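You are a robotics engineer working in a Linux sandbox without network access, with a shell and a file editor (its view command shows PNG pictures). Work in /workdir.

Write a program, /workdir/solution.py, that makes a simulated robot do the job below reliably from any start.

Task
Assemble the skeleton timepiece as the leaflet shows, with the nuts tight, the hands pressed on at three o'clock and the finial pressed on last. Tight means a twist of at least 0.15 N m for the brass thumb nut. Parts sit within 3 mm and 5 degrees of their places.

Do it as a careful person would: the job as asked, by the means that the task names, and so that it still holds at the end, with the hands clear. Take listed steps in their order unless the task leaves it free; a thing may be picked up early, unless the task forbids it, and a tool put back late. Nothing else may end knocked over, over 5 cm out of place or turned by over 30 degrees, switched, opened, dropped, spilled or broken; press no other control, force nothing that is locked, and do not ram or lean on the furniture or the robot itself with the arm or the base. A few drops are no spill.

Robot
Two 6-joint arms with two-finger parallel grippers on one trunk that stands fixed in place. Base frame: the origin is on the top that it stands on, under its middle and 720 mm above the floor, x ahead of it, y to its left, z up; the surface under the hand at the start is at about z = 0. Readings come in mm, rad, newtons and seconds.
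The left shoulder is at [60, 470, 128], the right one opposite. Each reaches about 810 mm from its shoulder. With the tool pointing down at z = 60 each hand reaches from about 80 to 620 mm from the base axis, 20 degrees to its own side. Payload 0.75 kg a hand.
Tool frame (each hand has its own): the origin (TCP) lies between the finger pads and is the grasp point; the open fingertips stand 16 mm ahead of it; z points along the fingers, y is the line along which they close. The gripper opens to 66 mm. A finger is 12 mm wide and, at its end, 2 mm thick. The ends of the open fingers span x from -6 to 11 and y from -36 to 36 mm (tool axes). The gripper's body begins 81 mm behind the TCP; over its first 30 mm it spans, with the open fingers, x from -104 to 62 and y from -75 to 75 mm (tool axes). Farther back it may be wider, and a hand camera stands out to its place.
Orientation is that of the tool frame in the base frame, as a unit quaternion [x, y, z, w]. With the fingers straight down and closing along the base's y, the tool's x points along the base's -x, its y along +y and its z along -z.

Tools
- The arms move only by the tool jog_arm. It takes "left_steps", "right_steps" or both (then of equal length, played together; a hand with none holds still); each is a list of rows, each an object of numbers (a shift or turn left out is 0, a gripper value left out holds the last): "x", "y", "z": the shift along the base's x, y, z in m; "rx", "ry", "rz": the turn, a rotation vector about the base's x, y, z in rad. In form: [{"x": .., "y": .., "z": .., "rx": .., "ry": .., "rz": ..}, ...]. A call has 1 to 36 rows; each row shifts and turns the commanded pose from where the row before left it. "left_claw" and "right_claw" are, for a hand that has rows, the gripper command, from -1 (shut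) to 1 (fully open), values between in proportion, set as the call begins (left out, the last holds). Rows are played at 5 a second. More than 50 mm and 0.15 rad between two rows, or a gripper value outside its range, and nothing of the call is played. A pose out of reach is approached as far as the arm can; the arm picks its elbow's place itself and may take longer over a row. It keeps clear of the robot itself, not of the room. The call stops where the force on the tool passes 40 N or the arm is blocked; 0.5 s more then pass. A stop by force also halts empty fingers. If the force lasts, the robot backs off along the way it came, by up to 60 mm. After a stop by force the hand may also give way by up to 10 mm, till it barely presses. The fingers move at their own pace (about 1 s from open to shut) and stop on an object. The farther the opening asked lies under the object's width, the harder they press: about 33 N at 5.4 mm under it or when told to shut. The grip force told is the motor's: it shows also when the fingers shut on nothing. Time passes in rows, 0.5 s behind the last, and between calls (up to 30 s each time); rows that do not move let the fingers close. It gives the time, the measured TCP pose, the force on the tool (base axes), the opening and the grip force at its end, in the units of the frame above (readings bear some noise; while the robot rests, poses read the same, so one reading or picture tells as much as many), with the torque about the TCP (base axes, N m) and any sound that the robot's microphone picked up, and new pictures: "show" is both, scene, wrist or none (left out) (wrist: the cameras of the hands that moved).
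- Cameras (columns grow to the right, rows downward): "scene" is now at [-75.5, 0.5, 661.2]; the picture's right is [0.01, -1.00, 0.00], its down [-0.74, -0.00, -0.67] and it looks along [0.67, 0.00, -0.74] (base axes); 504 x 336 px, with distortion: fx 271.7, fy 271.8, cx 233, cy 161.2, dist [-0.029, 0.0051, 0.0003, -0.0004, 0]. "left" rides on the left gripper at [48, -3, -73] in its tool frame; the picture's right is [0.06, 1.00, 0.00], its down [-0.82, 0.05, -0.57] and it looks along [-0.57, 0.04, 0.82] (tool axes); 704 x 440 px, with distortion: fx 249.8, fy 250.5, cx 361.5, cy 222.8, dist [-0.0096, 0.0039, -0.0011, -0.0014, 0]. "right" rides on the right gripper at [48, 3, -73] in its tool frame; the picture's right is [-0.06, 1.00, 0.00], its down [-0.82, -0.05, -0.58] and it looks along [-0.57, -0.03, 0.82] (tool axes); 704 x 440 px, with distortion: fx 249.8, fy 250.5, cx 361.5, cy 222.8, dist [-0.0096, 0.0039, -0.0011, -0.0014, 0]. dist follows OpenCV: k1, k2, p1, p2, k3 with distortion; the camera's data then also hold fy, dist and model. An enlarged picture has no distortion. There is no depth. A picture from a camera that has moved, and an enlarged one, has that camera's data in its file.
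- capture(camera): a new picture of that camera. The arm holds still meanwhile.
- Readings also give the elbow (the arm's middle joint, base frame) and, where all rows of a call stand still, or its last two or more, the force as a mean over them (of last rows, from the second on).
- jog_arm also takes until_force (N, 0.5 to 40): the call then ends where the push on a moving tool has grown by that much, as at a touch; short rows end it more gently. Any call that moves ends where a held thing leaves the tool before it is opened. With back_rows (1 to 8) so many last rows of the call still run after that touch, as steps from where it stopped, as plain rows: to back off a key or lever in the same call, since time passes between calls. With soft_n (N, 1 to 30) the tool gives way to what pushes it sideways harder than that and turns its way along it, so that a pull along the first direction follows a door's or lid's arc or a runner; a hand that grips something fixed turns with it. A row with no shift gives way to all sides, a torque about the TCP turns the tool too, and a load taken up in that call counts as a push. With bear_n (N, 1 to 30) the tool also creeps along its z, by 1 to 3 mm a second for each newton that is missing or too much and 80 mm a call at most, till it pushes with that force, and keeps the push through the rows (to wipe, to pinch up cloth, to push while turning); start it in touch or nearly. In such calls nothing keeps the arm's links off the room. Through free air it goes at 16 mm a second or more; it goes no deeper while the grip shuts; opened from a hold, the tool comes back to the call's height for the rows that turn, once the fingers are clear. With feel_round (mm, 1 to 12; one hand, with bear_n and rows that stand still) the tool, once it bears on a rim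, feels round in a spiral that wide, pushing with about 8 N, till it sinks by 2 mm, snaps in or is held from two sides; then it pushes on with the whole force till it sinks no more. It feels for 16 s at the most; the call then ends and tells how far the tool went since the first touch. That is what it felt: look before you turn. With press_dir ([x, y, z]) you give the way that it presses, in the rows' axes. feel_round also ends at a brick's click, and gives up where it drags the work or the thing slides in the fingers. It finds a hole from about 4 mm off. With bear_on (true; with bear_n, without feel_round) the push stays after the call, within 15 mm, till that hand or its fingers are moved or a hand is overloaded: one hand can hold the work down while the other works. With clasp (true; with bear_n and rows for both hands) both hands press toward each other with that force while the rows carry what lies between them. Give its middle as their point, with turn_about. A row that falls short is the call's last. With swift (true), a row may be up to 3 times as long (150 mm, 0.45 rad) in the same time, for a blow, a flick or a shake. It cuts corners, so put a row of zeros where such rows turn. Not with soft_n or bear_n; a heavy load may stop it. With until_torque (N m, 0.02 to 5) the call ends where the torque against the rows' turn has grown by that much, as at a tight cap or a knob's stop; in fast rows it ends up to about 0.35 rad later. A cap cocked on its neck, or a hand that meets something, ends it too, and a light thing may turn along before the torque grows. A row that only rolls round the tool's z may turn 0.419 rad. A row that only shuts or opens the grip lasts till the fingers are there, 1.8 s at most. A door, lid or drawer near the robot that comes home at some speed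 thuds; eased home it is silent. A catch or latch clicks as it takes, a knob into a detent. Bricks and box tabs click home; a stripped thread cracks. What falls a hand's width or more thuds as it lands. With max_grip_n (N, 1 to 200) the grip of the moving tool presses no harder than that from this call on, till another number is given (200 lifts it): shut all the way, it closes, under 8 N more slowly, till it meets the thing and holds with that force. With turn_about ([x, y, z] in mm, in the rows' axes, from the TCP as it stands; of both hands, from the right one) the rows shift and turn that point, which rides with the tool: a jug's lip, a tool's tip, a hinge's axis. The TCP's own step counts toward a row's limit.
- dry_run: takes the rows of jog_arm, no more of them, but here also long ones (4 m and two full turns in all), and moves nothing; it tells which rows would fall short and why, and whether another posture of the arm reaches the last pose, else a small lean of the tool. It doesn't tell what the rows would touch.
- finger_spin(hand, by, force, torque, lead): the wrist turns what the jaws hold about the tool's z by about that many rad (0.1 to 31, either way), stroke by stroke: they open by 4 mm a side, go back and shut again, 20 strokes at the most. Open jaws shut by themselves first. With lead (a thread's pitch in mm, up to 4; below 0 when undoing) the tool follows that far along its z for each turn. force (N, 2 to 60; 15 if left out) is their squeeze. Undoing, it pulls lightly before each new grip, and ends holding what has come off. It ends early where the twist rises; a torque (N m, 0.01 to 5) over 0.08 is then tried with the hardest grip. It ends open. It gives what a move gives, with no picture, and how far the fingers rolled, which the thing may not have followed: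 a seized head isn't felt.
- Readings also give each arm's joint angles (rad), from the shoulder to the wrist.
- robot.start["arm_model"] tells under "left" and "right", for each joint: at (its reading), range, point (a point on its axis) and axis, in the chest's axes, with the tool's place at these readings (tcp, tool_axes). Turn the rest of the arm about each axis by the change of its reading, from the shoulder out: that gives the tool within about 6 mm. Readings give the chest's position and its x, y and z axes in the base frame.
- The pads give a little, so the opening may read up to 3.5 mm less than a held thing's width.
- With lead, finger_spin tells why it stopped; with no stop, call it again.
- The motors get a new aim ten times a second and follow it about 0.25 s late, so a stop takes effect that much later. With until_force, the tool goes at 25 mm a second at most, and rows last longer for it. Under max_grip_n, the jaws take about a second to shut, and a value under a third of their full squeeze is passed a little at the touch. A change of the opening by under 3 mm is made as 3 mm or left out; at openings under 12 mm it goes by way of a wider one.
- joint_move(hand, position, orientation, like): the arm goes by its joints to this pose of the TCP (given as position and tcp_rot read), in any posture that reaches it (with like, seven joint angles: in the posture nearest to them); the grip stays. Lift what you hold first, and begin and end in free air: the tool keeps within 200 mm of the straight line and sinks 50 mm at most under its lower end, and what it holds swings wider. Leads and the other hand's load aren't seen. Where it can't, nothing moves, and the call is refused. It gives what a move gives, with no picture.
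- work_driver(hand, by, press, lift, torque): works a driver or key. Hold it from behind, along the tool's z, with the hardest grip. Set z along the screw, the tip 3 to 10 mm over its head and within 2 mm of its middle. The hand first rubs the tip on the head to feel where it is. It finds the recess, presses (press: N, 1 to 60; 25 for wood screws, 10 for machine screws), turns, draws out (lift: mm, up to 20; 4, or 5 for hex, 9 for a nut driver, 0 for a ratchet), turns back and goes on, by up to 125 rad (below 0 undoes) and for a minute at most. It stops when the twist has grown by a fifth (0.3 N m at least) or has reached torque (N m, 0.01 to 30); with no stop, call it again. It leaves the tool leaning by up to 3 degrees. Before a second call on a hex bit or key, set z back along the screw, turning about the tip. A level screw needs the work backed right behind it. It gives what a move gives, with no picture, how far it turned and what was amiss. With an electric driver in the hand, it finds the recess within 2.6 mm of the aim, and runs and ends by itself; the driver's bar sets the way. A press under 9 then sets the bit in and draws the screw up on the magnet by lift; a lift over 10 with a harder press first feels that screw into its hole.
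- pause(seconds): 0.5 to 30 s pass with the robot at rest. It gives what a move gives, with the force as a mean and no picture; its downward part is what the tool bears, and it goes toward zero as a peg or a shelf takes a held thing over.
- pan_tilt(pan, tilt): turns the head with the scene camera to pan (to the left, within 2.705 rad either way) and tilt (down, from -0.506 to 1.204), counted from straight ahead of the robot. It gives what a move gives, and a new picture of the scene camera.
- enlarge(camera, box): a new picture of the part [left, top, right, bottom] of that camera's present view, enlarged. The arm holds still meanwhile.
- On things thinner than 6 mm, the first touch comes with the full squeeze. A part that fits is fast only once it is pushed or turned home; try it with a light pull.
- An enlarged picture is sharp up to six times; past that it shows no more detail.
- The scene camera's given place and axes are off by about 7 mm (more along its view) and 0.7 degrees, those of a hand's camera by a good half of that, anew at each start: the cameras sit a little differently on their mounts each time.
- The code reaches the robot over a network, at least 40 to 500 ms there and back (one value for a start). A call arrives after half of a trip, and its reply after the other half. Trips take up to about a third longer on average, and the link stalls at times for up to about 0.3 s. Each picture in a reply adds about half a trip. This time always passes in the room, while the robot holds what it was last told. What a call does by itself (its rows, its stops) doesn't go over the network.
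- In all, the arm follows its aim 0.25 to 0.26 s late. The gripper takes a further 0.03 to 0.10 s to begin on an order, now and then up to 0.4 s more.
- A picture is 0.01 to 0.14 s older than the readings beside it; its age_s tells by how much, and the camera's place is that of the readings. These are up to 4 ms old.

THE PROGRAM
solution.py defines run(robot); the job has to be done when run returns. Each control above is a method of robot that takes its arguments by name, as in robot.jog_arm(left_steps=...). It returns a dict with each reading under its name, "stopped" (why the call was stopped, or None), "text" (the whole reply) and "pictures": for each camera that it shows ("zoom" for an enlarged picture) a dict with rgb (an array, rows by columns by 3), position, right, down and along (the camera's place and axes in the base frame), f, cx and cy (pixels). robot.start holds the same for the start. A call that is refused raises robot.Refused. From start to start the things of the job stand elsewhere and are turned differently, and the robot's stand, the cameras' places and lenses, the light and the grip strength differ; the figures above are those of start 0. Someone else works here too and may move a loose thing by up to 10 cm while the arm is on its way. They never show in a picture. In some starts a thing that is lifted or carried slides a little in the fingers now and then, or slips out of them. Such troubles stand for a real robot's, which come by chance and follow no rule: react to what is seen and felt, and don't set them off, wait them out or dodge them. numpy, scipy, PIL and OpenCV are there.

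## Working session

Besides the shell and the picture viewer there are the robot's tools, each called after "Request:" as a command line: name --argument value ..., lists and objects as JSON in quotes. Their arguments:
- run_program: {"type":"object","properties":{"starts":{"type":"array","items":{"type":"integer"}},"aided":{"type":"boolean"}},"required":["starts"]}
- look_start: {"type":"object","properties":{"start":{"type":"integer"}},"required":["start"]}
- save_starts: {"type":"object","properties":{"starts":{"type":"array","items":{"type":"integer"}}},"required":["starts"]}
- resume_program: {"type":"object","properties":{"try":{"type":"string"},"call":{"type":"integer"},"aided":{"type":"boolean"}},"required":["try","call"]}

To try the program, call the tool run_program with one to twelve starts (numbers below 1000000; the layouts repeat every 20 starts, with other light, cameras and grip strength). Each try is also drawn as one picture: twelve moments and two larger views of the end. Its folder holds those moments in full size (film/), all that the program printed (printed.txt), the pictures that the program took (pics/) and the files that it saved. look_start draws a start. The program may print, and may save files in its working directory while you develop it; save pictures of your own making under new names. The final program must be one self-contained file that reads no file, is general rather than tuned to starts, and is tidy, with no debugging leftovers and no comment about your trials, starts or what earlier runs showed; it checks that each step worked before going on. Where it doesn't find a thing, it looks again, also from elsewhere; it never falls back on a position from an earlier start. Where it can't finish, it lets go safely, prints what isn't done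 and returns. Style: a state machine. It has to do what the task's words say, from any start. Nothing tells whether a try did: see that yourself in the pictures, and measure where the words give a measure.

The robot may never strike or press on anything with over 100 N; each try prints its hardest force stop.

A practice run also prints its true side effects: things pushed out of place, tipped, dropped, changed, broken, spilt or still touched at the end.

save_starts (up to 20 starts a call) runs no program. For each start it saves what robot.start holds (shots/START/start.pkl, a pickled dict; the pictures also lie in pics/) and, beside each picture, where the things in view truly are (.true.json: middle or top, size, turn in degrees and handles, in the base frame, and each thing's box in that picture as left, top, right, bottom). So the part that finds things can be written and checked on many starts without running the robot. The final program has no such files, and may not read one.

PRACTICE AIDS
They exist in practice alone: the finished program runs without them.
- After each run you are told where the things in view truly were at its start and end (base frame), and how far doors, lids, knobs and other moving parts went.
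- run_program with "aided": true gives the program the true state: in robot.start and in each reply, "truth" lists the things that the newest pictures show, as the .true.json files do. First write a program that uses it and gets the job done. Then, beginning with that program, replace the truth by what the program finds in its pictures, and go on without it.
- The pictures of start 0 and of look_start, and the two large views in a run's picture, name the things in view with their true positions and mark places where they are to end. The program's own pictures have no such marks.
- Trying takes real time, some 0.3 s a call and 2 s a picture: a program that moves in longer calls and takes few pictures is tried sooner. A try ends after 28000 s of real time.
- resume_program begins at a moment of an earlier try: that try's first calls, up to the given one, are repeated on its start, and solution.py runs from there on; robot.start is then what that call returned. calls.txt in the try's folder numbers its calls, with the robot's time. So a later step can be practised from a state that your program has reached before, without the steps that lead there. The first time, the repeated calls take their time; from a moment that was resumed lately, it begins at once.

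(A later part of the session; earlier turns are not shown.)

```bash
cd /workdir; cat src/i_grasp.py; cat dev/k3.py; cat dev/tail.py
```

```text
# ------------------------------------------------------------ grasp planning

SPINS = np.array([turn(EZ * a) for a in rad(np.arange(0, 360, 11.25))])
# Round parts lie in the fingers like octagons: they stay as they are only at every fourth spin.
UNSTEADINESS = np.tile([12, 7, 0, 7], 8)
NEVER = 1000.0


class Hold:
    """A way of holding a part: the tool's pose in the part's frame, closing along y."""

    def __init__(self, kind, band, pitch, height, aside=0):
        radius, low, high = band
        self.kind, self.pitch, self.width = kind, pitch, 2 * radius
        self.opening, self.least = min(OPEN, self.width + 13), 0.92 * self.width - 3.5
        self.T = pose(EZ * height, tool_axes(0, pitch)) @ pose(-PAD - aside * EX)
        x, _, z = apply(inv(self.T), np.outer(np.arange(low + 0.25, high, 0.5), EZ)).T
        back = TIP[2] - z
        self.contact = 0.5 * ((back > 1) & (back < 24) & (x > -1 - 0.35 * back) & (x < 6 + 0.2 * back)).sum()
        self.cost = 12 * np.exp(-self.contact / 4) + 1.5 * abs(aside)

    @cached_property
    def spin_costs(self):
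        """What it costs, for each of the SPINS, that the fingers come near the rest of the part or may turn it."""
        kind = self.kind
        if kind is BRIDGE:
            return np.where(SPINS[:, 1, 0] < -0.999, 0, NEVER)
        others = [solid for solid in kind.solids if isinstance(solid, Slab) or solid.r0 > self.width / 2 + 0.6]
        fingers = np.vstack([hand_points(self.width)[0], hand_points(self.opening)[0]])
        X = placed((SPINS if kind.keyed else SPINS[:1]) @ self.T, fingers)
        gap = np.minimum.reduce([solid.distance(X).min(-1) for solid in others] + [np.full(len(X), 9)])
        return np.where(gap < 1, NEVER, np.maximum(3.5 - gap, 0) ** 2) + UNSTEADINESS * kind.keyed


@lru_cache(None)
def holds(kind, upright):
    """The ways of holding a kind of part. One that is tiny or tipped over may also be held near the fingers' edge."""
    found = []
    for band in kind.bands[:1] if upright else kind.bands:
        radius, low, high = band
        heights = np.linspace(low + 1, high - 1, int(np.clip((high - low) / 2.2, 4, 7 if upright else 5)))
        asides = (0, -2.2, 2.2) if kind.height < 15 and radius < 7 or not upright else (0,)
        found += [Hold(kind, band, *way) for way in product(rad(np.arange(-170, 181, 10)), heights, asides)]
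    return [hold for hold in found if hold.contact >= 3 and hold.spin_costs.min() < NEVER]


def pose_costs(arm, scene, poses, opening, lift, without):
    """How awkward and how cramped each pose of the tool is, coming down to it from `lift` mm above."""
    costs = np.full(len(poses), NEVER)
    lean = np.arccos(-np.clip(poses[:, 2, 2], -1, 1))
    leeway = np.minimum(arm.leeway(poses), arm.leeway(raised(poses, lift)))
    able = np.flatnonzero((lean < rad(62)) & (leeway > 0.08))
    if len(able):
        X, room = hand_points(opening)
        hand = placed(poses[able], X)
        tips = np.concatenate([hand[:, :36] + EZ * z for z in (10, 22, 36)], axis=1)
        gaps = np.minimum((scene.distances(hand, without) - room).min(2), scene.distances(tips, without).min(2))
        sure, possible = 0.25 * np.maximum(6 - gaps, 0) ** 2 + 8 * np.maximum(1 - gaps, 0)
        q = arm.joints(poses[able])
        stretch = np.maximum(arm.range[2, 0] + 0.35 - q[:, 2], 0)
        costs[able] = (sure + np.minimum(possible, 28) + 4 * lean[able] ** 2 + 30 * np.maximum(0.35 - leeway[able], 0) ** 2
                       + 80 * stretch ** 2 + 0.15 * np.abs(q[:, 5]) + 0.02 * arm.crowding(poses[able]) ** 2)
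    return costs


class Move:
    """A planned move of one part: the tool's pose in the part's frame, and where the part is to go."""

    def __init__(self, cost, arm, part, hold=None, flip=None, grip=None, goal=None):
        self.cost, self.arm, self.part, self.hold, self.flip, self.grip, self.goal = cost, arm, part, hold, flip, grip, goal
        self.final = False


class Planner:
    """Finds the best way for one arm to take up a part and to put it down elsewhere."""

    def __init__(self, arm, scene, part, T):
        self.arm, self.scene, self.part = arm, scene, part
        self.picks, kind = [], part.kind
        flips = [np.eye(4)] + [pose(2 * kind.centre, rot(EX * np.pi))] * kind.reversible
        for hold in holds(kind, bool(T[2, 2] > 0.94 or kind.reversible and T[2, 2] < -0.94)):
            for flip in flips:
                poses = T @ flip @ SPINS @ hold.T
                if poses[:, 2, 2].min() < -0.45:
                    costs = hold.cost + hold.spin_costs + 25 * poses[:, 2, 1] ** 2 * (abs(T[2, 2]) < 0.5)
                    for tried in scene.tried_grips:
                        costs += 13 * np.exp(-((poses - tried)[:, :3] ** 2).sum(1) @ [1.5, 1.5, 1.5, 1 / 600])
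                    able = costs < NEVER
                    costs[able] += pose_costs(arm, scene, poses[able], hold.opening, 60, part)
                    if costs.min() < NEVER:
                        self.picks.append((hold, flip, costs))
        self.picks.sort(key=lambda pick: pick[2].min())

    def best(self, goals, lift, keyed, spin_costs=0, limit=NEVER, pitch_cost=0):
        """The best move to one of these poses of the part, if it costs less than a limit; if keyed, goal k goes with spin k."""
        best = Move(NEVER, self.arm, self.part)
        for hold, flip, picks in self.picks:
            if picks.min() >= min(best.cost, limit):
                break
            picks = picks + spin_costs + pitch_cost * hold.pitch ** 2
            puts = pose_costs(self.arm, self.scene, goals @ hold.T, min(OPEN, hold.width + 8), lift, self.part)
            i, j = ((picks + puts).argmin(),) * 2 if keyed else (picks.argmin(), puts.argmin())
            if picks[i] + puts[j] < best.cost:
                best = Move(picks[i] + puts[j], self.arm, self.part, hold, flip, SPINS[i] @ hold.T, goals[j] @ inv(SPINS[i]))
        return best

    def to_seat(self, step):
        """Leaning fingers see and press badly. A clock hand is held with its pointer toward the camera."""
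        facing = -SPINS[:, 0, 0]
        unseen = np.where(facing > 0.6, 16 * (1 - facing), NEVER) * (step.kind in (HOUR, MINUTE))
        move = self.best(self.scene.plate.T @ step.seat @ SPINS, step.travel + step.mouth[2] + 20, step.kind.keyed, unseen,
                         pitch_cost=36 if step.fixing == "PRESS" else 10)
        move.final = True
        return move


def lying(kind, place, tilt):
    """The poses, one for each of the SPINS, in which a part rests on a place at a tilt about its y."""
    R = rot(EY * tilt)
    return pose(place) @ SPINS @ pose(EZ * -((kind.core - kind.centre) @ R[2]).min() - R @ kind.centre, R)


def cheapest(moves):
    return min(moves, key=lambda move: move.cost)


def plan_move(arms, scene, part, step, relays):
    """The best move for a part: to its seat, or to a free place from where that is easier.

    There it is stood upright if possible, else turned part of the way. Each relay so far makes another less welcome.
    """
    kind, planners = part.kind, [Planner(arm, scene, part, part.T) for arm in arms]
    best = cheapest(planner.to_seat(step) for planner in planners)
    if best.cost < 14 or kind is BRIDGE:
        return best
    places, total = scene.free_places(part), best.cost - 8 - 3 * relays
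    goals = [lying(kind, place, 0)[0] @ turn(rotvec(scene.plate.T @ step.seat)) @ SPINS for place in places]
    moves = [cheapest(planner.best(poses, 30, keyed, 0, total) for planner in planners) for poses in goals for keyed in {False, kind.keyed}]
    for move in sorted(moves, key=lambda move: move.cost):
        if move.cost < total - 2:
            onward = min(Planner(arm, scene, part, move.goal).to_seat(step).cost for arm in arms)
            if move.cost + onward < total:
                best, total = move, move.cost + onward
    now = np.arccos(abs(part.T[2, 2]) if kind.reversible else np.clip(part.T[2, 2], -1, 1))
    for (tilt, rest, fall), way in product(kind.ways_to_lay(), (1, -1)):
        extra = 22 + 10 * rest + 1.2 * fall + (15 + 20 * relays) * (rest > now - 0.4)
        if 0 < tilt < now + 0.4 and places and extra < total - 8:
            goals, up = np.concatenate([lying(kind, place, way * tilt)[::2] for place in places]), rot(EY * way * tilt)[2]
            sticking_out = (kind.core @ up).min() - (kind.corners @ SPINS[:, :3, :3] @ up).min(1)
            move = cheapest(planner.best(goals, 30, False, 8 * np.maximum(sticking_out - 1, 0), total - extra) for planner in planners)
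            if move.cost + extra < total:
                best, total = move, move.cost + extra
    return best


from lg import *
rows=pickle.load(open('/tmp/k1.pkl','rb'))
R=[r for r in rows if np.hypot(r[3][0]-60,abs(r[3][1])-470)<320]
fail=[r for r in R if 'body' in r[6] and not (r[0]=='040_start13' and r[1]==278)]
seen=set(); F=[]
for r in fail:
    k=(r[0],r[1]//14)
    if k not in seen: seen.add(k); F.append(r)
ok=[r for r in R if not r[6] and r[0]!='040_start13' and not any(r[0]==f[0] and 0<=r[1]-f[1]<3 for f in fail)]
print(len(F),len(ok)); 
def poses(rs):
    Ts=np.array([pose(r[3],Rotation.from_quat(r[4]).as_matrix()) for r in rs]); s=np.array([1 if r[2]=='left' else -1 for r in rs])
    sh=np.c_[60+0*s,470*s,128+0*s]; q=np.array([r[5] for r in rs])
    waist=-s*q[:,0]; up=q[:,1]+0.197
    el=sh+306*np.c_[np.sin(up)*np.cos(waist),np.sin(up)*np.sin(waist),np.cos(up)]
    return Ts,sh,el
def seg(X,A,B):
    d=B-A; t=np.clip(((X-A)*d).sum(-1)/(d*d).sum(-1),0,1); return np.linalg.norm(X-A-t[...,None]*d,axis=-1)
res=[]
PF,PO=poses(F),poses(ok)
for p in product((-100,-60,-30,0,30,60),(0,40,75),(0,-40,-81,-110,-140,-170,-200,-230,-260)):
    for name in ('z0','z40','z80','z128','base','upper'):
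        out=[]
        for Ts,sh,el in (PF,PO):
            ds=[]
            for sy in (1,-1):
                X=Ts[:,:3,:3]@(np.array(p)*[1,sy,1])+Ts[:,:3,3]
                ds.append(seg(X,sh,el) if name=='upper' else seg(X,sh*[1,1,0],sh) if name=='base' else np.linalg.norm(X-sh*[1,1,0]-EZ*int(name[1:]),axis=1))
            out.append(np.minimum(*ds))
        f,o=out; res.append(((o<f.max()).sum(),p,name,f.round(),o.min().round()))
for r in sorted(res,key=lambda r:r[0])[:10]: print(r)
for r in F: print(r[0],r[1])


# ======================================================= DEV TAIL (not part of the final program)
import pickle as _pk, sys as _sys, time as _time, traceback as _tb
np.set_printoptions(suppress=True, linewidth=170, precision=2)
_LOG, _CALLS = [], []
STOP, FRAGILE, _MINUTES = map(int, open('/workdir/dev/stop.txt').read().split())
_NAMES = {'hour hand': 'short hour pointer', 'minute hand': 'long minute pointer', 'finial': 'brass finial'}
Job._defaults = dict(faults=[], plate_in_doubt=False, done=0, mishaps=0, searches=0, regrips=0, relays=0)
_state = dict(calls=0, truth=None, t=0, wall=_time.time())


class _Spy:
    def __init__(self, robot):
        self._r = robot; self.start = robot.start; self.Refused = robot.Refused

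    def __getattr__(self, name):
        f = getattr(self._r, name)

        def call(**kw):
            if _time.time() - _state['wall'] > 60 * _MINUTES: raise TimeoutError('dev time limit')
            r = f(**kw); _state['calls'] += 1; _state['t'] = r.get('t', _state['t'])
            if r.get('truth'): _state['truth'] = r['truth']
            if r.get('stopped'): trace('!! stopped', name, r['stopped'][:150])
            _state['last'] = r
            if name not in ('enlarge', 'capture'): _CALLS.append((_state['calls'], name, {k: v for k, v in kw.items() if 'steps' not in k}, r.get('text', '')))
            odd = [l for l in r.get('text', '').splitlines() if any(w in l.lower() for w in ('sound', 'click', 'snap', 'thud', 'crack', 'heard'))]
            if odd: trace('sound', odd, {k: v for k, v in r.items() if 'sound' in k or 'heard' in k})
            return r
        return call


_picture = Arm.picture


def trace(*a):
    line = ' '.join(map(str, ['#%d' % _state['calls']] + ['%.2f' % v if isinstance(v, float) else np.round(v, 1) if isinstance(v, np.ndarray) else v for v in a]))
    open('trace.txt', 'a').write(' '.join(line.split()).replace('[ ', '[') + '\n')


def print(*a):
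    import builtins
    trace('!!', *a); builtins.print('#%d' % _state['calls'], *[str(v)[:400] for v in a])


def _tr(name, near=None):
    T = [t for t in _state['truth'] or [] if t['name'] == name and (near is None or np.hypot(*(np.array(t['centre']) - near)[:2]) < 25)]
    return [(t['centre'], t['yaw'], t['tilt']) for t in T]


def mark(*items):
    """Notes shapes to draw on the newest logged picture."""
    _LOG[-1].setdefault('marks', []).extend((k.name, T.copy()) for k, T in items)


def _flush():
    import os
    k = _state.setdefault('file', 0)
    with open('log%02d.pkl' % k, 'ab') as f: _pk.dump(_LOG, f)
    if os.path.getsize('log%02d.pkl' % k) > 30e6: _state['file'] += 1
    _LOG.clear()


def _logged(self, X=None, masked=True):
    p = _picture(self, X, masked); d = dict(list(_state['last']['pictures'].values())[0])
    d['rgb'] = cv2.imencode('.jpg', d['rgb'], [cv2.IMWRITE_JPEG_QUALITY, 97, cv2.IMWRITE_JPEG_SAMPLING_FACTOR, cv2.IMWRITE_JPEG_SAMPLING_FACTOR_444])[1]; _flush()
    _LOG.append(dict(tag=_sys._getframe(1).f_code.co_name, call=_state['calls'], side=self.side, data=d, camera=p.camera, wide=X is None, q=self.q.copy(), aim=self.aim.copy(),
                     tool=self.tool(), opening=self.opening, mat=self.mat, mount=self.mount, errors=self.errors.copy(), blocked=cv2.imencode('.png', p.blocked)[1], truth=_state['last'].get('truth'), X=X))
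    return p


Arm.picture = _logged
_run = run
_BYNAME = {k.name: k for k in KINDS + [BRIDGE, PLATE]}


def _dump(o):
    """Plain-data copy of the job (classes by name), so that it pickles whatever the module is called."""
    memo = {}
    def go(o):
        if id(o) in memo: return memo[id(o)]
        if isinstance(o, Enum): return ('__E', o.name)
        if isinstance(o, Kind): return ('__K', o.name)
        if isinstance(o, Step): return ('__S', LEAFLET.index(o))
        if isinstance(o, (list, tuple)): return type(o)(go(v) for v in o)
        if isinstance(o, dict): return {go(k): go(v) for k, v in o.items()}
        if type(o).__name__ in globals() and hasattr(o, '__dict__') and globals()[type(o).__name__] is type(o):
            d = memo[id(o)] = {'__class': type(o).__name__}
            d.update({k: go(v) for k, v in o.__dict__.items() if k not in ('robot', 'tone', 'slopes')})
            return d
        return o
    return go(o)


def _undump(o, robot):
    memo = {}
    def go(o):
        if id(o) in memo: return memo[id(o)]
        if isinstance(o, tuple) and len(o) == 2 and isinstance(o[0], str) and o[0] == '__E': return State[o[1]]
        if isinstance(o, tuple) and len(o) == 2 and isinstance(o[0], str) and o[0] in ('__K', '__S'): return _BYNAME[o[1]] if o[0] == '__K' else LEAFLET[o[1]]
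        if isinstance(o, (list, tuple)): return type(o)(go(v) for v in o)
        if isinstance(o, dict) and '__class' in o:
            x = memo[id(o)] = object.__new__(globals()[o['__class']])
            x.__dict__.update({k: go(v) for k, v in o.items() if k != '__class'})
            if isinstance(x, Arm): x.robot = robot
            if isinstance(x, Picture): x.slopes = {}
            return x
        if isinstance(o, dict): return {go(k): go(v) for k, v in o.items()}
        return o
    return go(o)


def _snap(job, tag=''):
    import gzip
    with gzip.open('snap_%d.pkl' % _state['calls'], 'wb', 1) as f: _pk.dump(_dump(job), f)


def _resume(robot, run, call):
    import gzip
    _state['calls'] = call
    return _undump(_pk.load(gzip.open('/workdir/runs/%s/snap_%d.pkl' % (run, call))), robot)


def _snapping(name):
    f = getattr(Job, name, None)
    def g(self):
        _snap(self); _state['state'] = name
        open('snaps.txt', 'a').write('%d %s %s\n' % (_state['calls'], name, getattr(self, 'done', '')))
        return f(self)
    if f: setattr(Job, name, g)


for _n in ('choose', 'align', 'screw', 'press'): _snapping(_n)


def _job(robot):
    """The job and state of the snapshot named in dev/resume.txt."""
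    run, call = open('/workdir/dev/resume.txt').read().split()[:2]
    job = Job.__new__(Job); job.__dict__.update(getattr(Job, '_defaults', {})); job.__dict__.update(_resume(robot, run, int(call)).__dict__)
    name = [l.split()[1] for l in open('/workdir/runs/%s/snaps.txt' % run) if l.split()[0] == call][-1]
    for o, d in (job.scene, dict(tried_grips=[])), (job.scout, dict(hunches=[], examined=[], last_seen={})), (job, dict(relays=0)):
        o.__dict__ = {**d, **o.__dict__}
    if job.handling: job.handling.__dict__ = {**dict(genuine=True, origin=job.handling.part.T), **job.handling.__dict__}; job.handling.hold.kind = job.handling.kind
    for arm in job.scout.arms:
        if arm.side + '_position' in robot.start: arm.note(robot.start)
    return job, State[name.upper()]


def _main(robot):
    if '_experiment' in globals(): return _experiment(robot)
    if robot.start.get('t', 0) > 0.5:
        job, state = _job(robot); job.run(state)
    else: _run(robot)


def run(robot):
    t0 = _state['wall'] = _time.time()
    try:
        _main(_Spy(robot))
    except TimeoutError:
        print('time limit')
    except Exception:
        [print(l) for l in _tb.format_exc().splitlines()[-7:]]
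    finally:
        _flush(); _pk.dump(_CALLS, open('calls.pkl', 'wb'))
        print('calls', _state['calls'], 'robot time', _state['t'], 'wall', round(_time.time() - t0), 'cpu', round(_time.process_time()))
```

```bash
cd /workdir; ls runs | tail -12; for s in 58 55 73; do echo "== $s"; awk '/== bridge/,/== (brass )?(thumb )?nut/' runs/045_start$s/trace.txt | cut -c1-170 | grep -v "reach\|friction" | head -70; done
```

```text
044_start44
044_start52
044_start53
044_start57
045_start44
045_start54
045_start55
045_start58
045_start59
045_start72
045_start73
045_start77
== 58
#579 == bridge bar left final cost 2.34 pitch 10 h 3.00 from [233.7 1. 23.6] 0 to [347.4 8. 81. ] 0
#583 find 0.94 [231.8 0.9 17.9] [-1.9 -0.1 -1.6] 0.71
#585 find 0.95 [231.4 1.6 18.6] [-0.4 0.7 0.7] 0.44
#592 shut 19.80 20 [-1. 0.7 -0.8] [1.3 -3.6 0.8]
#594 held 0.93 pad [-0.8 0.1 -0.3] turn [0.2 -0. 0.1] opening 19.80
#597 plate 0.90 102 [0. -0.1 -1.1] [-0.1 0.5 0.3]
#597 offset [-6.1 -2.1 23.4] tilt [0.1 -0. -0.7] [1.1 -1.2 2. ]
#599 plate 0.93 99 [0.9 -0. 0.4] [-0.1 0.7 0.3]
#599 offset [-0.2 -0.4 7.9] tilt [-0.2 0.1 0.1] [-0.6 -0.8 0.9]
#601 held 0.91 pad [0.2 0. -0.6] turn [0. 9.3 0.3] opening 19.80
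#601 offset [0.9 -0.3 -0.1] tilt [10.3 0.5 -0.2] [-4.1 5.5 0.9]
#601 stir
#603 held 0.90 pad [0. -0.1 0. ] turn [-0.1 3.2 0.1] opening 19.80
#603 offset [-0.5 -3.1 -1.1] tilt [13.6 0.4 -0.3] [1.9 -3.3 6.1]
#603 blocked; bias [0. -0.3 -0.7]
#605 offset [-1.7 -2.6 3. ] tilt [13.5 0.6 -0.3] [1.6 -5.1 -9.2]
#605 slid 11.38 [-0.1 0.8 0.3] 0.36
#607 offset [3.1 3.2 7. ] tilt [0.4 -0.1 0.3] [8.8 -11.9 -1.2]
#609 offset [1. 0.9 6.6] tilt [-0.3 0.3 -0.5] [6.9 -8.1 -2.5]
#611 offset [1.1 1. 6.8] tilt [-0.4 0.4 -0.5] [5.8 -8.2 -3.5]
#613 offset [0.8 1. 7. ] tilt [-0.5 0.3 -0.6] [7.3 -8.3 -2.2]
#615 offset [-0.4 0. 6.2] tilt [-0.8 0.4 -0.8] [5. -6.7 -1. ]
#617 offset [-1.4 0.5 -4.3] tilt [0.2 1.2 -0.9] [-3.4 5.9 -3.2]
#617 stir
#619 offset [-2.4 -0.2 -8.6] tilt [0.6 1.5 -1.2] [-1.4 1.7 -1.6]
#621 offset [-2.4 -0.1 5.9] tilt [0.1 0.4 -0.1] [9. -10.2 -2.7]
#623 offset [-0.4 -0.1 5.4] tilt [0.4 -0.1 0.1] [3.1 -4.8 -2.9]
#625 offset [-1.1 0.1 -5.2] tilt [0.9 0.5 0.1] [-5.3 6.6 -3.5]
#627 offset [-0.8 -0.3 -36.7] tilt [0.1 -0.5 -0. ] [4.3 -6.3 1.2]
#629 offset [-0.9 -0.4 -36.8] tilt [0.2 -0.5 -0.1] [-4.9 6.7 4.5]
#632 offset [-0.9 -0.5 -36.8] tilt [0.1 -0.2 -0. ] [3. -1.4 3.2]
#635 held 0.88 pad [-0.7 0. -0. ] turn [-0.1 0.1 0. ] opening 19.80
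#635 offset [-1.1 -1.8 -36.8] tilt [0.3 -0.4 -0.1] [3.9 -3.4 5.4]
#638 held 0.88 pad [-0.4 0. -0.6] turn [-0.2 0.3 0.1] opening 19.80
#638 offset [-0.9 -3.1 -36.7] tilt [0.5 -0.7 -0.1] [3.9 -3.2 6.8]
#644 plate 0.67 581 [5.4 -5.4 -8. ] [-0.5 0.9 0.2]
#644 check 0.72 [-1.3 1. 12.9] [-0. -2.8 -0.5] [([347.0, 5.0, 93.0], -90.0, 0)]
#648 find 0.21 [368.6 -0.4 81.7] [15.8 -3.7 -4. ] 2.08
#648 !! step 11, regrip: it is not where it was
#654 plate 0.67 660 [-0. -1.1 -0.1] [0.1 -0.2 0.5]
#654 check 0.93 [0. -0.5 8.1] [-0.3 1.4 -0.4] [([347.0, 5.0, 93.0], -90.0, 0)]
#658 find 0.90 [346.9 5.6 87.8] [-0.7 -0.9 -1.2] 1.16
#660 find 0.91 [347.4 7. 87.3] [0.6 1.5 -0.5] 1.15
#667 shut 19.80 20 [0.3 -0.1 1.2] [-2.1 2.6 0.2]
#668 held 0.76 pad [0.3 0.1 -0.8] turn [-0. -0.1 -0.1] opening 19.80
#668 plate 0.85 143 [-0.5 0.1 -1.4] [0. -0.1 0.4]
#668 offset [0.1 2.1 -36.9] tilt [-0.4 1.3 -0.3] [-2.1 2.6 0.2]
#670 held 0.88 pad [-2.2 0. 0.1] turn [0.2 0.3 0.1] opening 19.80
#670 offset [0.7 -0.3 -36.4] tilt [0.1 -0.1 -0.2] [2.7 -2.1 11.9]
#672 offset [0.7 -0.5 -36.5] tilt [-0.1 -0.1 -0.2] [-0.3 2. 9.7]
#675 offset [0.8 -0.9 -36.8] tilt [-0.2 -0.4 -0.2] [5. -5. 7.8]
#678 held 0.88 pad [0.3 -0. -0.6] turn [-0.1 0.1 -0.1] opening 19.80
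#678 offset [0.8 -1.1 -37.1] tilt [-0.2 -0.5 -0.1] [5. -5.9 9.6]
#681 held 0.86 pad [0.8 -0. -1.8] turn [-0.1 0.2 0. ] opening 19.80
#681 offset [0.7 -1.1 -37.3] tilt [-0.3 -0.5 -0.1] [4.4 -5. 10.4]
#687 plate 0.64 651 [1.3 1. 2.3] [0. -0.2 0.6]
#687 check 0.89 [1.9 -0.2 6.8] [0.2 -0.9 0.2] [([347.0, 4.0, 93.0], -90.0, 1)]
#691 find 0.91 [347.6 5.2 87.1] [-3. -2.6 -1.7] 1.00
#693 find 0.91 [347.9 5.3 87. ] [0.2 0.1 -0.1] 0.93
#700 shut 19.80 20 [-0.2 0.3 0.3] [-1. 0.8 0.6]
#701 held 0.84 pad [-0.3 0.3 -1. ] turn [0.1 0.2 0. ] opening 19.80
#701 plate 0.78 167 [-1.4 -0.9 -2.2] [-0. -0.1 0.6]
#701 offset [0.8 -0.5 -36.8] tilt [0. -0.7 -0.4] [-1. 0.8 0.6]
#703 offset [0.7 -0.7 -36.6] tilt [-0. -0.7 -0.2] [2.9 -5.9 7.6]
#705 offset [0.8 -0.8 -36.7] tilt [-0.1 -0.5 -0.2] [-5.6 7.6 8. ]
#708 offset [0.8 -1. -36.5] tilt [0. -0.4 -0.2] [6.3 -6.2 8.8]
#711 held 0.90 pad [0.4 -0. -0.7] turn [-0. 0.2 0. ] opening 19.80
#711 offset [0.7 -0.8 -36.6] tilt [-0.1 -0.3 -0.2] [4.7 -5.8 9.9]
#714 held 0.91 pad [0.1 -0. -1.1] turn [-0.2 -0.8 -0.1] opening 19.80
#714 offset [0.2 -0.2 -44.7] tilt [-0.1 -0.1 -0.3] [6.4 -9.2 4.7]
== 55
#517 == bridge bar left final cost 1.85 pitch 0 h 1.00 from [280.5 47.9 23.7] 1 to [395.6 54.9 81. ] 0
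#521 find 0.90 [281.5 49. 19.6] [1. 1.1 -0. ] 0.62
#523 find 0.90 [281.9 49.4 19. ] [0.3 0.5 -0.6] 0.60
#528 shut 19.60 20 [0.3 0.4 0.1] [-0.4 1.1 0.4]
#530 held 0.93 pad [-2. 0.3 0.1] turn [0.5 -0.5 -0. ] opening 19.60
#533 plate 0.88 98 [0.8 0.5 -1. ] [-0.2 0.1 -0.1]
#533 offset [-3.9 -3.8 23.7] tilt [0. 0. -0.4] [12.2 -14.8 1.4]
#535 offset [-0.2 -0.7 4.5] tilt [0. 0. -0.] [12.9 -17.9 -0.6]
#537 offset [-0.7 1.7 5.4] tilt [0.7 0.1 0. ] [1. 0.2 -4.1]
#539 offset [0.6 -1.9 8. ] tilt [-0.5 -0. -0.1] [4.1 -5.4 -1.2]
#541 offset [-0.2 1.5 7.7] tilt [0.4 0.2 0. ] [-3. 3.2 -5.6]
#543 offset [0.2 -1.1 7.6] tilt [-0.2 0.4 -0.1] [6.1 -7.1 0.1]
#545 offset [0.4 0.2 6.6] tilt [0.2 0.3 0.3] [6.9 -8.9 -0.2]
#547 offset [-0.4 0.8 -10.4] tilt [2. 1.6 0.3] [-7.1 9.2 -5.4]
#549 offset [0.1 0.5 4.1] tilt [0.3 0.4 0.1] [12.5 -15.9 -2. ]
#551 offset [-0.3 0.1 -5.6] tilt [0.5 1. 0.1] [-1.7 3.4 -0.8]
#553 offset [0.2 -0.4 -37.1] tilt [-0.1 -0.3 0. ] [9.9 -12.4 1.7]
#555 offset [0.2 -0.5 -37. ] tilt [-0.1 -0.5 0. ] [-0.4 1.4 7.3]
#558 offset [0.1 -1.4 -37.1] tilt [-0. -0.1 0.1] [6.3 -7.1 3.6]
#561 offset [0.3 -1.7 -37.1] tilt [0. -0.5 0. ] [7. -10. 6.4]
#564 held 0.89 pad [-0.3 -0.1 -0.7] turn [-0.1 -0.2 0.1] opening 19.60
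#564 offset [0.2 -2.3 -37. ] tilt [-0.1 -0.6 0. ] [5.3 -7. 6.2]
#570 check 0.92 [0.1 -1. 8.4] [-0.1 1.3 -0.1] [([397.0, 55.0, 93.0], -90.0, 0)]
#574 find 0.88 [397.5 54. 88.5] [-0. -0.4 0. ] 1.74
#576 find 0.89 [397.5 53.9 87.9] [0. -0.1 -0.6] 1.70
#581 shut 19.60 20 [0.5 0. 1.1] [0.1 -1.2 0.1]
#582 held 0.86 pad [-0.6 0.2 -0.6] turn [0.1 0. 0.1] opening 19.60
#582 offset [-1. -0.8 -37.3] tilt [-0.2 1.3 0.1] [0.1 -1.2 0.1]
#584 offset [-0.8 -1.1 -37.2] tilt [-0.1 -0.7 0.1] [10.1 -14. 3.1]
#586 offset [-0.8 -1.6 -36.9] tilt [0. -1.1 0.1] [-7.1 6.9 5. ]
#589 offset [-1. 0.4 -44.7] tilt [0.2 -0.2 0.2] [7.2 -8.7 0.8]
#595 plate 0.82 649 [-0.8 -1. -0. ] [-0. 0.1 0. ]
#595 check 0.91 [-0.9 0.6 -0.2] [0.1 1.2 0.1] [([396.0, 57.0, 85.0], -90.0, 0)]
#596 == brass thumb nut right relay cost 1.45 pitch 0 h 7.33 from [322.5 -211.9 16.5] 0 to [300. -60. 10.] 0
== 73
#579 == bridge bar left final cost 2.92 pitch 10 h 1.00 from [281.6 -0.5 24.5] 1 to [397.5 7.9 81. ] 0
#583 find 0.89 [282.1 0.4 19.3] [0.5 1. -1.2] 0.67
#585 find 0.89 [282.3 0.3 19. ] [0.2 -0.1 -0.4] 0.59
#591 shut 19.70 20 [-0.1 1.1 -0.5] [-1.3 2.1 -0.1]
#593 held 0.91 pad [-1. -0.1 0.9] turn [0.4 -0.6 0.3] opening 19.70
#596 plate 0.92 90 [-0.3 0.1 -1.2] [-0. 0.4 0.5]
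#596 offset [-4.9 -3.8 20. ] tilt [0.3 -0.2 -0.1] [11.4 -16.5 0. ]
#598 offset [1.1 1. 6.6] tilt [0. 0.5 -0.2] [13.2 -18.7 0.6]
#600 offset [0.9 1. 6.9] tilt [0. 0.7 -0.2] [0.4 1.3 -5.6]
#602 offset [-0.9 0.4 7.4] tilt [-0.2 1.1 -0.3] [-3. 5.1 -6.9]
#604 offset [0.2 0.7 10.8] tilt [-0.4 0.7 0.1] [-5.6 7.5 -6.2]
#606 held 0.86 pad [0.2 -0. 0. ] turn [0. 4.8 0.6] opening 19.70
#606 offset [0.8 -0.5 -0.7] tilt [5.2 1.4 -0.5] [-0.9 2.5 1.8]
#606 stir
#608 offset [-0.3 0.4 -16.1] tilt [6.6 2.2 -0.1] [6.9 -8.3 -0.7]
#610 offset [1. -0.5 3.3] tilt [0.1 1. 0.1] [10.9 -15. -0.8]
#612 offset [1. -0.2 6.8] tilt [-0.2 0.9 0.1] [9.9 -12. -3.9]
#614 offset [-1.4 0.5 5.8] tilt [0.1 1.3 -0.4] [1.2 -1.7 -4.8]
#616 offset [-0.7 0.4 6.1] tilt [0.1 1.4 -0.1] [-4.9 5.9 -6.8]
#618 offset [0.4 -0.6 -6.2] tilt [0.6 1.8 0. ] [-0.5 2.1 -0.4]
#620 offset [0.9 -0.4 -36.3] tilt [-0.1 -0.6 -0. ] [8.8 -9.4 2.6]
#622 offset [1. -0.2 -36.3] tilt [-0.1 -0.6 -0. ] [-6.1 8.2 4.4]
#625 offset [1. -0.6 -36.2] tilt [-0.1 -0.7 0. ] [5.9 -5.6 6.1]
#628 offset [0.8 -0.7 -36.4] tilt [-0.2 -1.1 -0.1] [5.2 -5.4 8.1]
#631 held 0.90 pad [-0.1 0. -0.6] turn [-0.2 -0.1 0.2] opening 19.70
#631 offset [0.3 -1.3 -36.3] tilt [-0.1 -1.3 -0.3] [4.6 -5.6 8. ]
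#637 plate 0.61 621 [1.6 0.4 1.4] [0.1 -0. 0.5]
#637 check 0.88 [1.4 -0.1 7.1] [0.1 -2.4 -0.2] [([397.0, 5.0, 93.0], -90.0, 0)]
#641 find 0.91 [397.6 6.5 87.9] [-2.4 -0.9 0.4] 2.41
#643 find 0.90 [397.8 6.4 88. ] [0.2 -0.1 0.1] 2.38
#649 shut 19.70 20 [2.2 1. 0.8] [-6.9 7.8 0.6]
#650 held 0.84 pad [-0.9 -0. 0.3] turn [-0.1 -0.3 0.2] opening 19.70
#650 plate 0.79 155 [-1.4 -0.1 -1.2] [0. 0.2 0.5]
#650 offset [0.2 0.9 -36.4] tilt [0. -2.6 -0.5] [-6.9 7.8 0.6]
#652 offset [-0.5 1.3 -44.3] tilt [-0. -0.2 -0.1] [-8.7 8.6 -1.1]
#658 plate 0.76 624 [1.4 0.2 1.9] [0. 0. 0.5]
#658 check 0.85 [-0.6 0.8 -0.2] [-0. 1.3 -0.1] [([396.0, 6.0, 85.0], -90.0, 0)]
#659 == brass thumb nut left final cost 7.19 pitch 30 h 9.67 from [242.9 -172.7 16.5] 0 to [396.5 119.9 89. ] 0
```

```bash
cd /workdir/dev; python k3.py; cd ..; grep -n "body" runs/045_start*/trace.txt | cut -c1-220; awk '/== pillar/,/== bell/' runs/045_start58/trace.txt | cut -c1-200 | head -40
```

```text
8 3133
(np.int64(1), (60, 75, -200), 'upper', array([111., 109., 122., 123., 115., 127., 129., 121.]), np.float64(123.0))
(np.int64(2), (-30, 0, -110), 'z40', array([168., 167., 202., 198., 199., 201., 208., 204.]), np.float64(204.0))
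(np.int64(2), (-30, 0, -140), 'z40', array([186., 185., 216., 213., 219., 223., 232., 224.]), np.float64(227.0))
(np.int64(2), (-30, 40, -110), 'z40', array([145., 144., 183., 179., 171., 174., 184., 176.]), np.float64(179.0))
(np.int64(2), (0, 40, -81), 'z40', array([151., 150., 147., 143., 149., 152., 159., 150.]), np.float64(156.0))
(np.int64(2), (0, 40, -110), 'z40', array([165., 164., 160., 157., 170., 174., 183., 170.]), np.float64(179.0))
(np.int64(2), (0, 40, -140), 'z40', array([183., 182., 178., 176., 194., 199., 209., 194.]), np.float64(205.0))
(np.int64(2), (0, 75, -81), 'z40', array([138., 137., 133., 129., 126., 131., 140., 126.]), np.float64(136.0))
(np.int64(3), (0, 0, -40), 'z40', array([163., 162., 161., 156., 161., 160., 162., 162.]), np.float64(161.0))
(np.int64(3), (0, 0, -81), 'z40', array([173., 172., 170., 166., 180., 182., 186., 181.]), np.float64(181.0))
040_start13 236
040_start13 238
040_start13 439
040_start13 448
044_start38 432
044_start38 446
045_start58 468
045_start58 482
```

```bash
cd /workdir; awk '/== hour/,/== minute/' runs/045_start77/trace.txt | cut -c1-200 | tail -32; echo; for s in 54; do awk '/== brass thumb nut/,/== dial/' runs/045_start$s/trace.txt | grep -v "stroke\|wring\|find\|shut\|reach" | cut -c1-160 | head -90; done
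```

```text
#1108 find 0.80 [297.9 -1.6 7.2] [-2.1 -1.6 -2.8] 0.28
#1110 find 0.84 [298.1 -1.6 8. ] [0.2 -0. 0.9] 0.15
#1114 reach 0 0.60 [-0.2 0.1 1.3] -0.02
#1115 reach 0 0.60 [0.5 -1.3 1.3] -2.45
#1116 reach 0 0 [-0.1 1.5 1.3] 0.38
#1117 shut 10.70 12.40 [-0.3 -0.7 -1.4] [0.7 -1.3 -0.3]
#1119 held 0.83 pad [-1.3 0.1 -0.5] turn [-0.3 0. 0.9] opening 10.70
#1122 held 0.77 pad [-0.2 0.1 0.7] turn [-0.1 -0.9 -0.7] opening 10.70
#1122 plate 0.90 186 [-1.7 1.2 -1.1] [-0.4 0.3 0.2]
#1122 offset [-3.7 -2.5 22.1] tilt [0.2 1.1 0.5] [-9.3 14.5 -4.9]
#1124 offset [0.7 -3.8 6.2] tilt [-0.3 -0.4 -0.3] [12.8 -16.4 4.1]
#1126 offset [-0.7 1. 8.3] tilt [-0.6 0.5 0.1] [-0.7 0.4 -4.6]
#1128 offset [0.7 -0. 12.1] tilt [-0.2 0.1 0.4] [-1.4 2.7 -4.2]
#1130 offset [0.4 -1.1 6.7] tilt [-0.6 -0.1 0.7] [-5.1 6.3 -1. ]
#1132 offset [-0.6 0.8 10.7] tilt [-0.8 -0. 0.4] [-2.1 3. -4.3]
#1134 offset [1.4 -1.8 8.6] tilt [-0.6 -0.6 0.2] [6.9 -8.5 3.2]
#1136 offset [-1. 1.2 11. ] tilt [-1.2 -0.2 0.3] [-3.6 3.7 -4.2]
#1138 offset [0.4 0.6 1.9] tilt [-1.4 0.2 0.4] [-11.7 14.4 -5.6]
#1140 offset [-1.1 0.1 -7.9] tilt [-3.1 1.7 0.2] [-11.8 13.7 -4.6]
#1142 held 0.67 pad [-0. 0. 0.] turn [0. 0. -0.] opening 10.70
#1142 offset [-0.5 -0.8 -14.7] tilt [-0.2 -0.2 -0. ] [11.1 -13.6 4.2]
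#1143 check 0.67 [1. -0.3 12.7] [0. -0.2 -0.1] [([396.0, 32.0, 117.0], -91.0, 1)]
#1145 held 0.64 pad [-0.1 -0. 0.1] turn [0.1 0.2 0. ] opening 10.70
#1145 offset [-0.4 -0.6 -23.2] tilt [0.1 -0.4 -0.2] [10.6 -14.2 3.3]
#1146 check 0.64 [0.9 -0.3 4.7] [0.1 -0.3 -0.2] [([396.0, 32.0, 109.0], -91.0, 1)]
#1148 offset [-0.5 -0.2 -26.9] tilt [0.2 0. -0.7] [-8.9 11.7 -3.1]
#1149 sound ['heard: snap'] {'heard': 'snap'}
#1149 push 0 sunk 1.79 load 9.89 [4.4 -7.2 12.4] [([395.0, 32.0, 104.0], -91.0, 1)]
#1153 check 0.74 [-0.2 -1. -2.3] [0. 0.2 -19.5] [([395.0, 32.0, 104.0], -91.0, 0)]
#1156 plate 0.58 133 [0.9 -0.9 -0.2] [-0.2 -0. 0.2]
#1156 check 0.83 [-0.1 3.4 -3.1] [0.2 0.2 3.3] [([395.0, 32.0, 104.0], -91.0, 0)]
#1157 == minute hand right relay cost 24.41 pitch -30 h 10.10 from [393.1 -396.1 4.9] 31 to [290. 0. 10.] 0

#594 == brass thumb nut left final cost 4.16 pitch 20 h 7.33 from [240.8 -128.4 16.5] 0 to [399.3 121.7 89. ] 0
#610 held 1.16 pad [-0.3 -0.1 0.7] turn [0.1 0.4 -0. ] opening 21.90
#610 plate 0.83 432 [-0.5 0.2 -1.6] [-0.1 -0. 0.1]
#610 offset [0.2 -1.4 21.7] tilt [0.2 0.1 -0.4] [0.8 -1.7 3.1]
#612 offset [-0.3 0.3 6.6] tilt [-0.7 -0. 0. ] [0.3 -2.2 4. ]
#614 offset [4.1 1.4 2.5] tilt [0. -0.4 0.8] [-5.1 4.8 -0.7]
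#616 offset [3.7 -0.3 1.7] tilt [-0.2 -0.4 0.3] [-5. 4.5 0.6]
#618 offset [4.4 -1. 1.6] tilt [-0.1 0.1 0.5] [-6.2 6.2 9.7]
#618 blocked; bias [-0. 1.5 1.6]
#620 offset [6.1 -3. 7.2] tilt [-0.6 -0.7 0.5] [9.3 -7. -0.8]
#622 offset [-0.4 -0.5 9.4] tilt [-0.6 0.6 -1. ] [6.8 -6.1 -1.9]
#624 offset [-1.2 0.6 9. ] tilt [-0.7 0.8 -1.3] [0.3 -0.8 -1.4]
#626 offset [1.7 0.7 9.2] tilt [-0.1 0.3 -1. ] [4.5 -2.4 0.7]
#628 offset [-1.8 -0.1 9.4] tilt [-0.8 0.8 -1.3] [0.8 -1.4 0.2]
#630 offset [0.9 -0.3 9.4] tilt [-0.7 0.4 -1.2] [1.7 -1.7 0.8]
#632 offset [-0.1 -0.1 -0.3] tilt [-0.5 1.4 -1.2] [-7.5 7.7 9.6]
#632 stir
#634 offset [2.4 -3.3 -0.6] tilt [-1.1 1.4 -1. ] [-2.5 2.3 10.2]
#634 blocked; bias [-0. 1.5 1.6]
#636 offset [1.2 -1.5 5.5] tilt [-1.2 1.2 -1.1] [6.4 -5.9 -2.7]
#638 offset [-0.2 -0.1 12.8] tilt [0.1 0.2 -0.7] [8.5 -6.6 -1. ]
#640 offset [-1.4 1. 4.8] tilt [0.4 1. -0.8] [-1.8 2.2 0.9]
#642 offset [-0.5 1.3 5.2] tilt [0.5 0.6 -0.6] [5.4 -4.1 -2.5]
#644 offset [0.6 0. 5.6] tilt [0.2 0.3 -0.5] [3.3 -2.8 -1. ]
#646 offset [-0.4 -0.4 -0.4] tilt [-0.1 1.3 -0.3] [-7.7 8. 6.4]
#646 stir
#648 offset [2.1 -2.8 -0.6] tilt [-0.7 0.8 -0.4] [0.2 -0.5 9.1]
#648 blocked; bias [-0. 1.5 1.6]
#650 offset [0.9 -0.8 7.9] tilt [-0.7 0.3 -0.6] [7.7 -7. -1.3]
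#652 offset [0.7 0.2 7.7] tilt [-0.5 0.4 -0.9] [4.3 -2.8 0.9]
#654 offset [-1. 0. 7.] tilt [-0.7 0.8 -1.2] [6. -5.6 0.6]
#656 offset [-0.3 0.6 6.5] tilt [-0.5 0.6 -1.2] [2.5 -1.6 0.9]
#658 offset [0.1 1. -0.2] tilt [-0.5 1.4 -1. ] [-6.3 6.2 6.6]
#658 stir
#660 held 0.99 pad [-0.8 0. -2.2] turn [-0.4 -10.6 -0.2] opening 20.40
#660 offset [0.9 -0.4 -0. ] tilt [-9.9 -2.8 -0.9] [0. 2. 11.]
#660 blocked; bias [-0. 1.5 1.6]
#662 offset [1.1 -0.2 9.1] tilt [-9.9 -3.8 -0.9] [6.8 -5.3 -2.2]
#662 slid 13.50 [-0.6 1.5 -1.9] -0.71
#664 offset [0.2 -0.2 -0.1] tilt [-9.7 -2.8 -0.6] [-6.4 4.7 7.2]
#664 stir
#666 held 1.05 pad [-1.8 -0.1 -0. ] turn [-0. 9.8 0.1] opening 20.40
#666 offset [-0.4 -2.6 -5.3] tilt [-0.3 1.3 -1. ] [-3.6 2.4 5.3]
#759 plate 0.86 117 [-0. -1.3 0. ] [0.5 -0.5 0. ]
#759 check 1.03 [-0. 0.4 -0.4] [-0.4 0.5 0. ] [([397.0, 118.0, 95.0], -167.0, 0)]
#760 == brass thumb nut right final cost 1.55 pitch 0 h 7.33 from [325.1 -328.6 16.5] 0 to [400.3 -102.3 89. ] 0
#774 held 1.02 pad [-0.1 -0.1 0.7] turn [-0.2 -0.1 -0. ] opening 20.40
#774 plate 0.94 341 [-0.7 -0.7 -1.8] [0.1 -0.4 0.2]
#774 offset [1.4 1.4 20.9] tilt [0.3 0.1 0.1] [9.4 8.1 0.2]
#776 held 0.91 pad [0.2 0.1 -0.5] turn [0.4 -0.5 0. ] opening 20.40
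#776 offset [0.1 -0.6 8.9] tilt [0.2 -0.2 0.1] [11.3 11.4 0.8]
#778 offset [-3.4 1. 8.4] tilt [-0.1 0.4 -0.3] [8.6 8.9 0.9]
#780 offset [-4.7 -0.3 13.7] tilt [-0.2 0.5 -0. ] [8.6 11. 0.9]
#782 offset [-5.8 -0.9 4.3] tilt [0.1 2.1 -0. ] [-6.5 -7.5 -1.4]
#784 offset [-4.2 -0.5 6.6] tilt [-0.4 1.4 -0.2] [1.7 1.7 -3.1]
#786 offset [-3.9 0.2 2.6] tilt [-0.2 1.6 -0.2] [-0.5 -1.3 10.1]
#786 blocked; bias [-0.2 -1. 2.6]
#788 offset [-3.7 1.4 6.9] tilt [-0.7 1.1 -0.2] [7.2 7.5 -0.2]
#790 offset [0.4 1.3 11.7] tilt [0. -0.2 -0.3] [10.2 10.5 1.1]
#792 offset [-0.1 1.1 5.8] tilt [0.4 0.7 -0.3] [-0.2 0.4 3.5]
#794 offset [-1. -0.7 7.2] tilt [0.1 0.7 0. ] [8.5 10. 0.7]
#796 offset [-0.7 -1.6 7.5] tilt [-0.1 0.9 -0. ] [-1.6 -2.3 -1.6]
#798 offset [-1.6 0.1 7.6] tilt [0.1 0.9 -0.1] [1. 1.7 -4. ]
#800 offset [1. -0.6 8.6] tilt [-0.4 0.5 -0. ] [3.2 3. -2.4]
#802 offset [0.3 -0.3 -0.1] tilt [-0. 1.6 -0.1] [-7.6 -7.4 6.2]
#802 stir
#804 offset [2.2 0.7 0. ] tilt [-0.3 1.4 0.1] [0.8 1.2 10.6]
#804 blocked; bias [-0.2 -1. 2.6]
#806 offset [1. 1. 7.9] tilt [-0.2 0.4 0.1] [8.6 9.2 -0.3]
#808 offset [0.4 -0. 11.4] tilt [-0.3 0.1 -0.1] [10.6 10.3 1.2]
#810 offset [-1.1 -1.7 3.9] tilt [-0.2 1.6 -0.1] [-5.9 -6.4 -1. ]
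#812 offset [-1. -0.2 4.1] tilt [0. 1.1 -0.2] [-0.3 0.7 -4.4]
#814 offset [0.6 0.6 8.1] tilt [-0.2 0.2 0. ] [2.1 4.2 -2.8]
#816 offset [0.6 -0.2 -0. ] tilt [-0.3 1.4 0. ] [-5.3 -5.3 8.2]
#816 stir
#818 offset [2.8 1.6 -0.2] tilt [-0.3 1. 0.1] [-1.7 -1.3 10.2]
#818 blocked; bias [-0.2 -1. 2.6]
#820 offset [1.4 1.7 7.5] tilt [-0.1 0.3 0.1] [9.3 10.1 0.6]
#822 offset [-0.9 -0.9 11.8] tilt [-0.3 0.5 0.1] [3.1 4.5 -1.9]
#824 offset [-0.5 -0.1 5.4] tilt [-0.1 0.9 0.1] [-2.6 -2. 0.8]
#826 offset [-0.7 -1.1 0.1] tilt [-0. 2. 0.1] [-7.8 -8.5 6.8]
#826 stir
#828 offset [0.4 0. -0. ] tilt [-0.1 1.7 0.1] [0. 0.7 13.5]
#828 blocked; bias [-0.2 -1. 2.6]
#830 offset [-0. -0.2 6.5] tilt [-0.1 0.9 0.1] [9.5 9.9 0.6]
#832 offset [1.4 -0.8 8.1] tilt [-0.5 0.6 0.1] [8.8 9.8 0.7]
#834 offset [1.2 1. 7.1] tilt [-0.2 0.2 0.1] [6.3 7.8 1.9]
#836 offset [1.5 -0.1 7.2] tilt [-0.6 0.3 0.1] [5.2 6.3 0.2]
#838 offset [0.7 -0.9 0.1] tilt [-0.4 1.3 0.1] [-6.6 -5.7 7.2]
#838 stir
```

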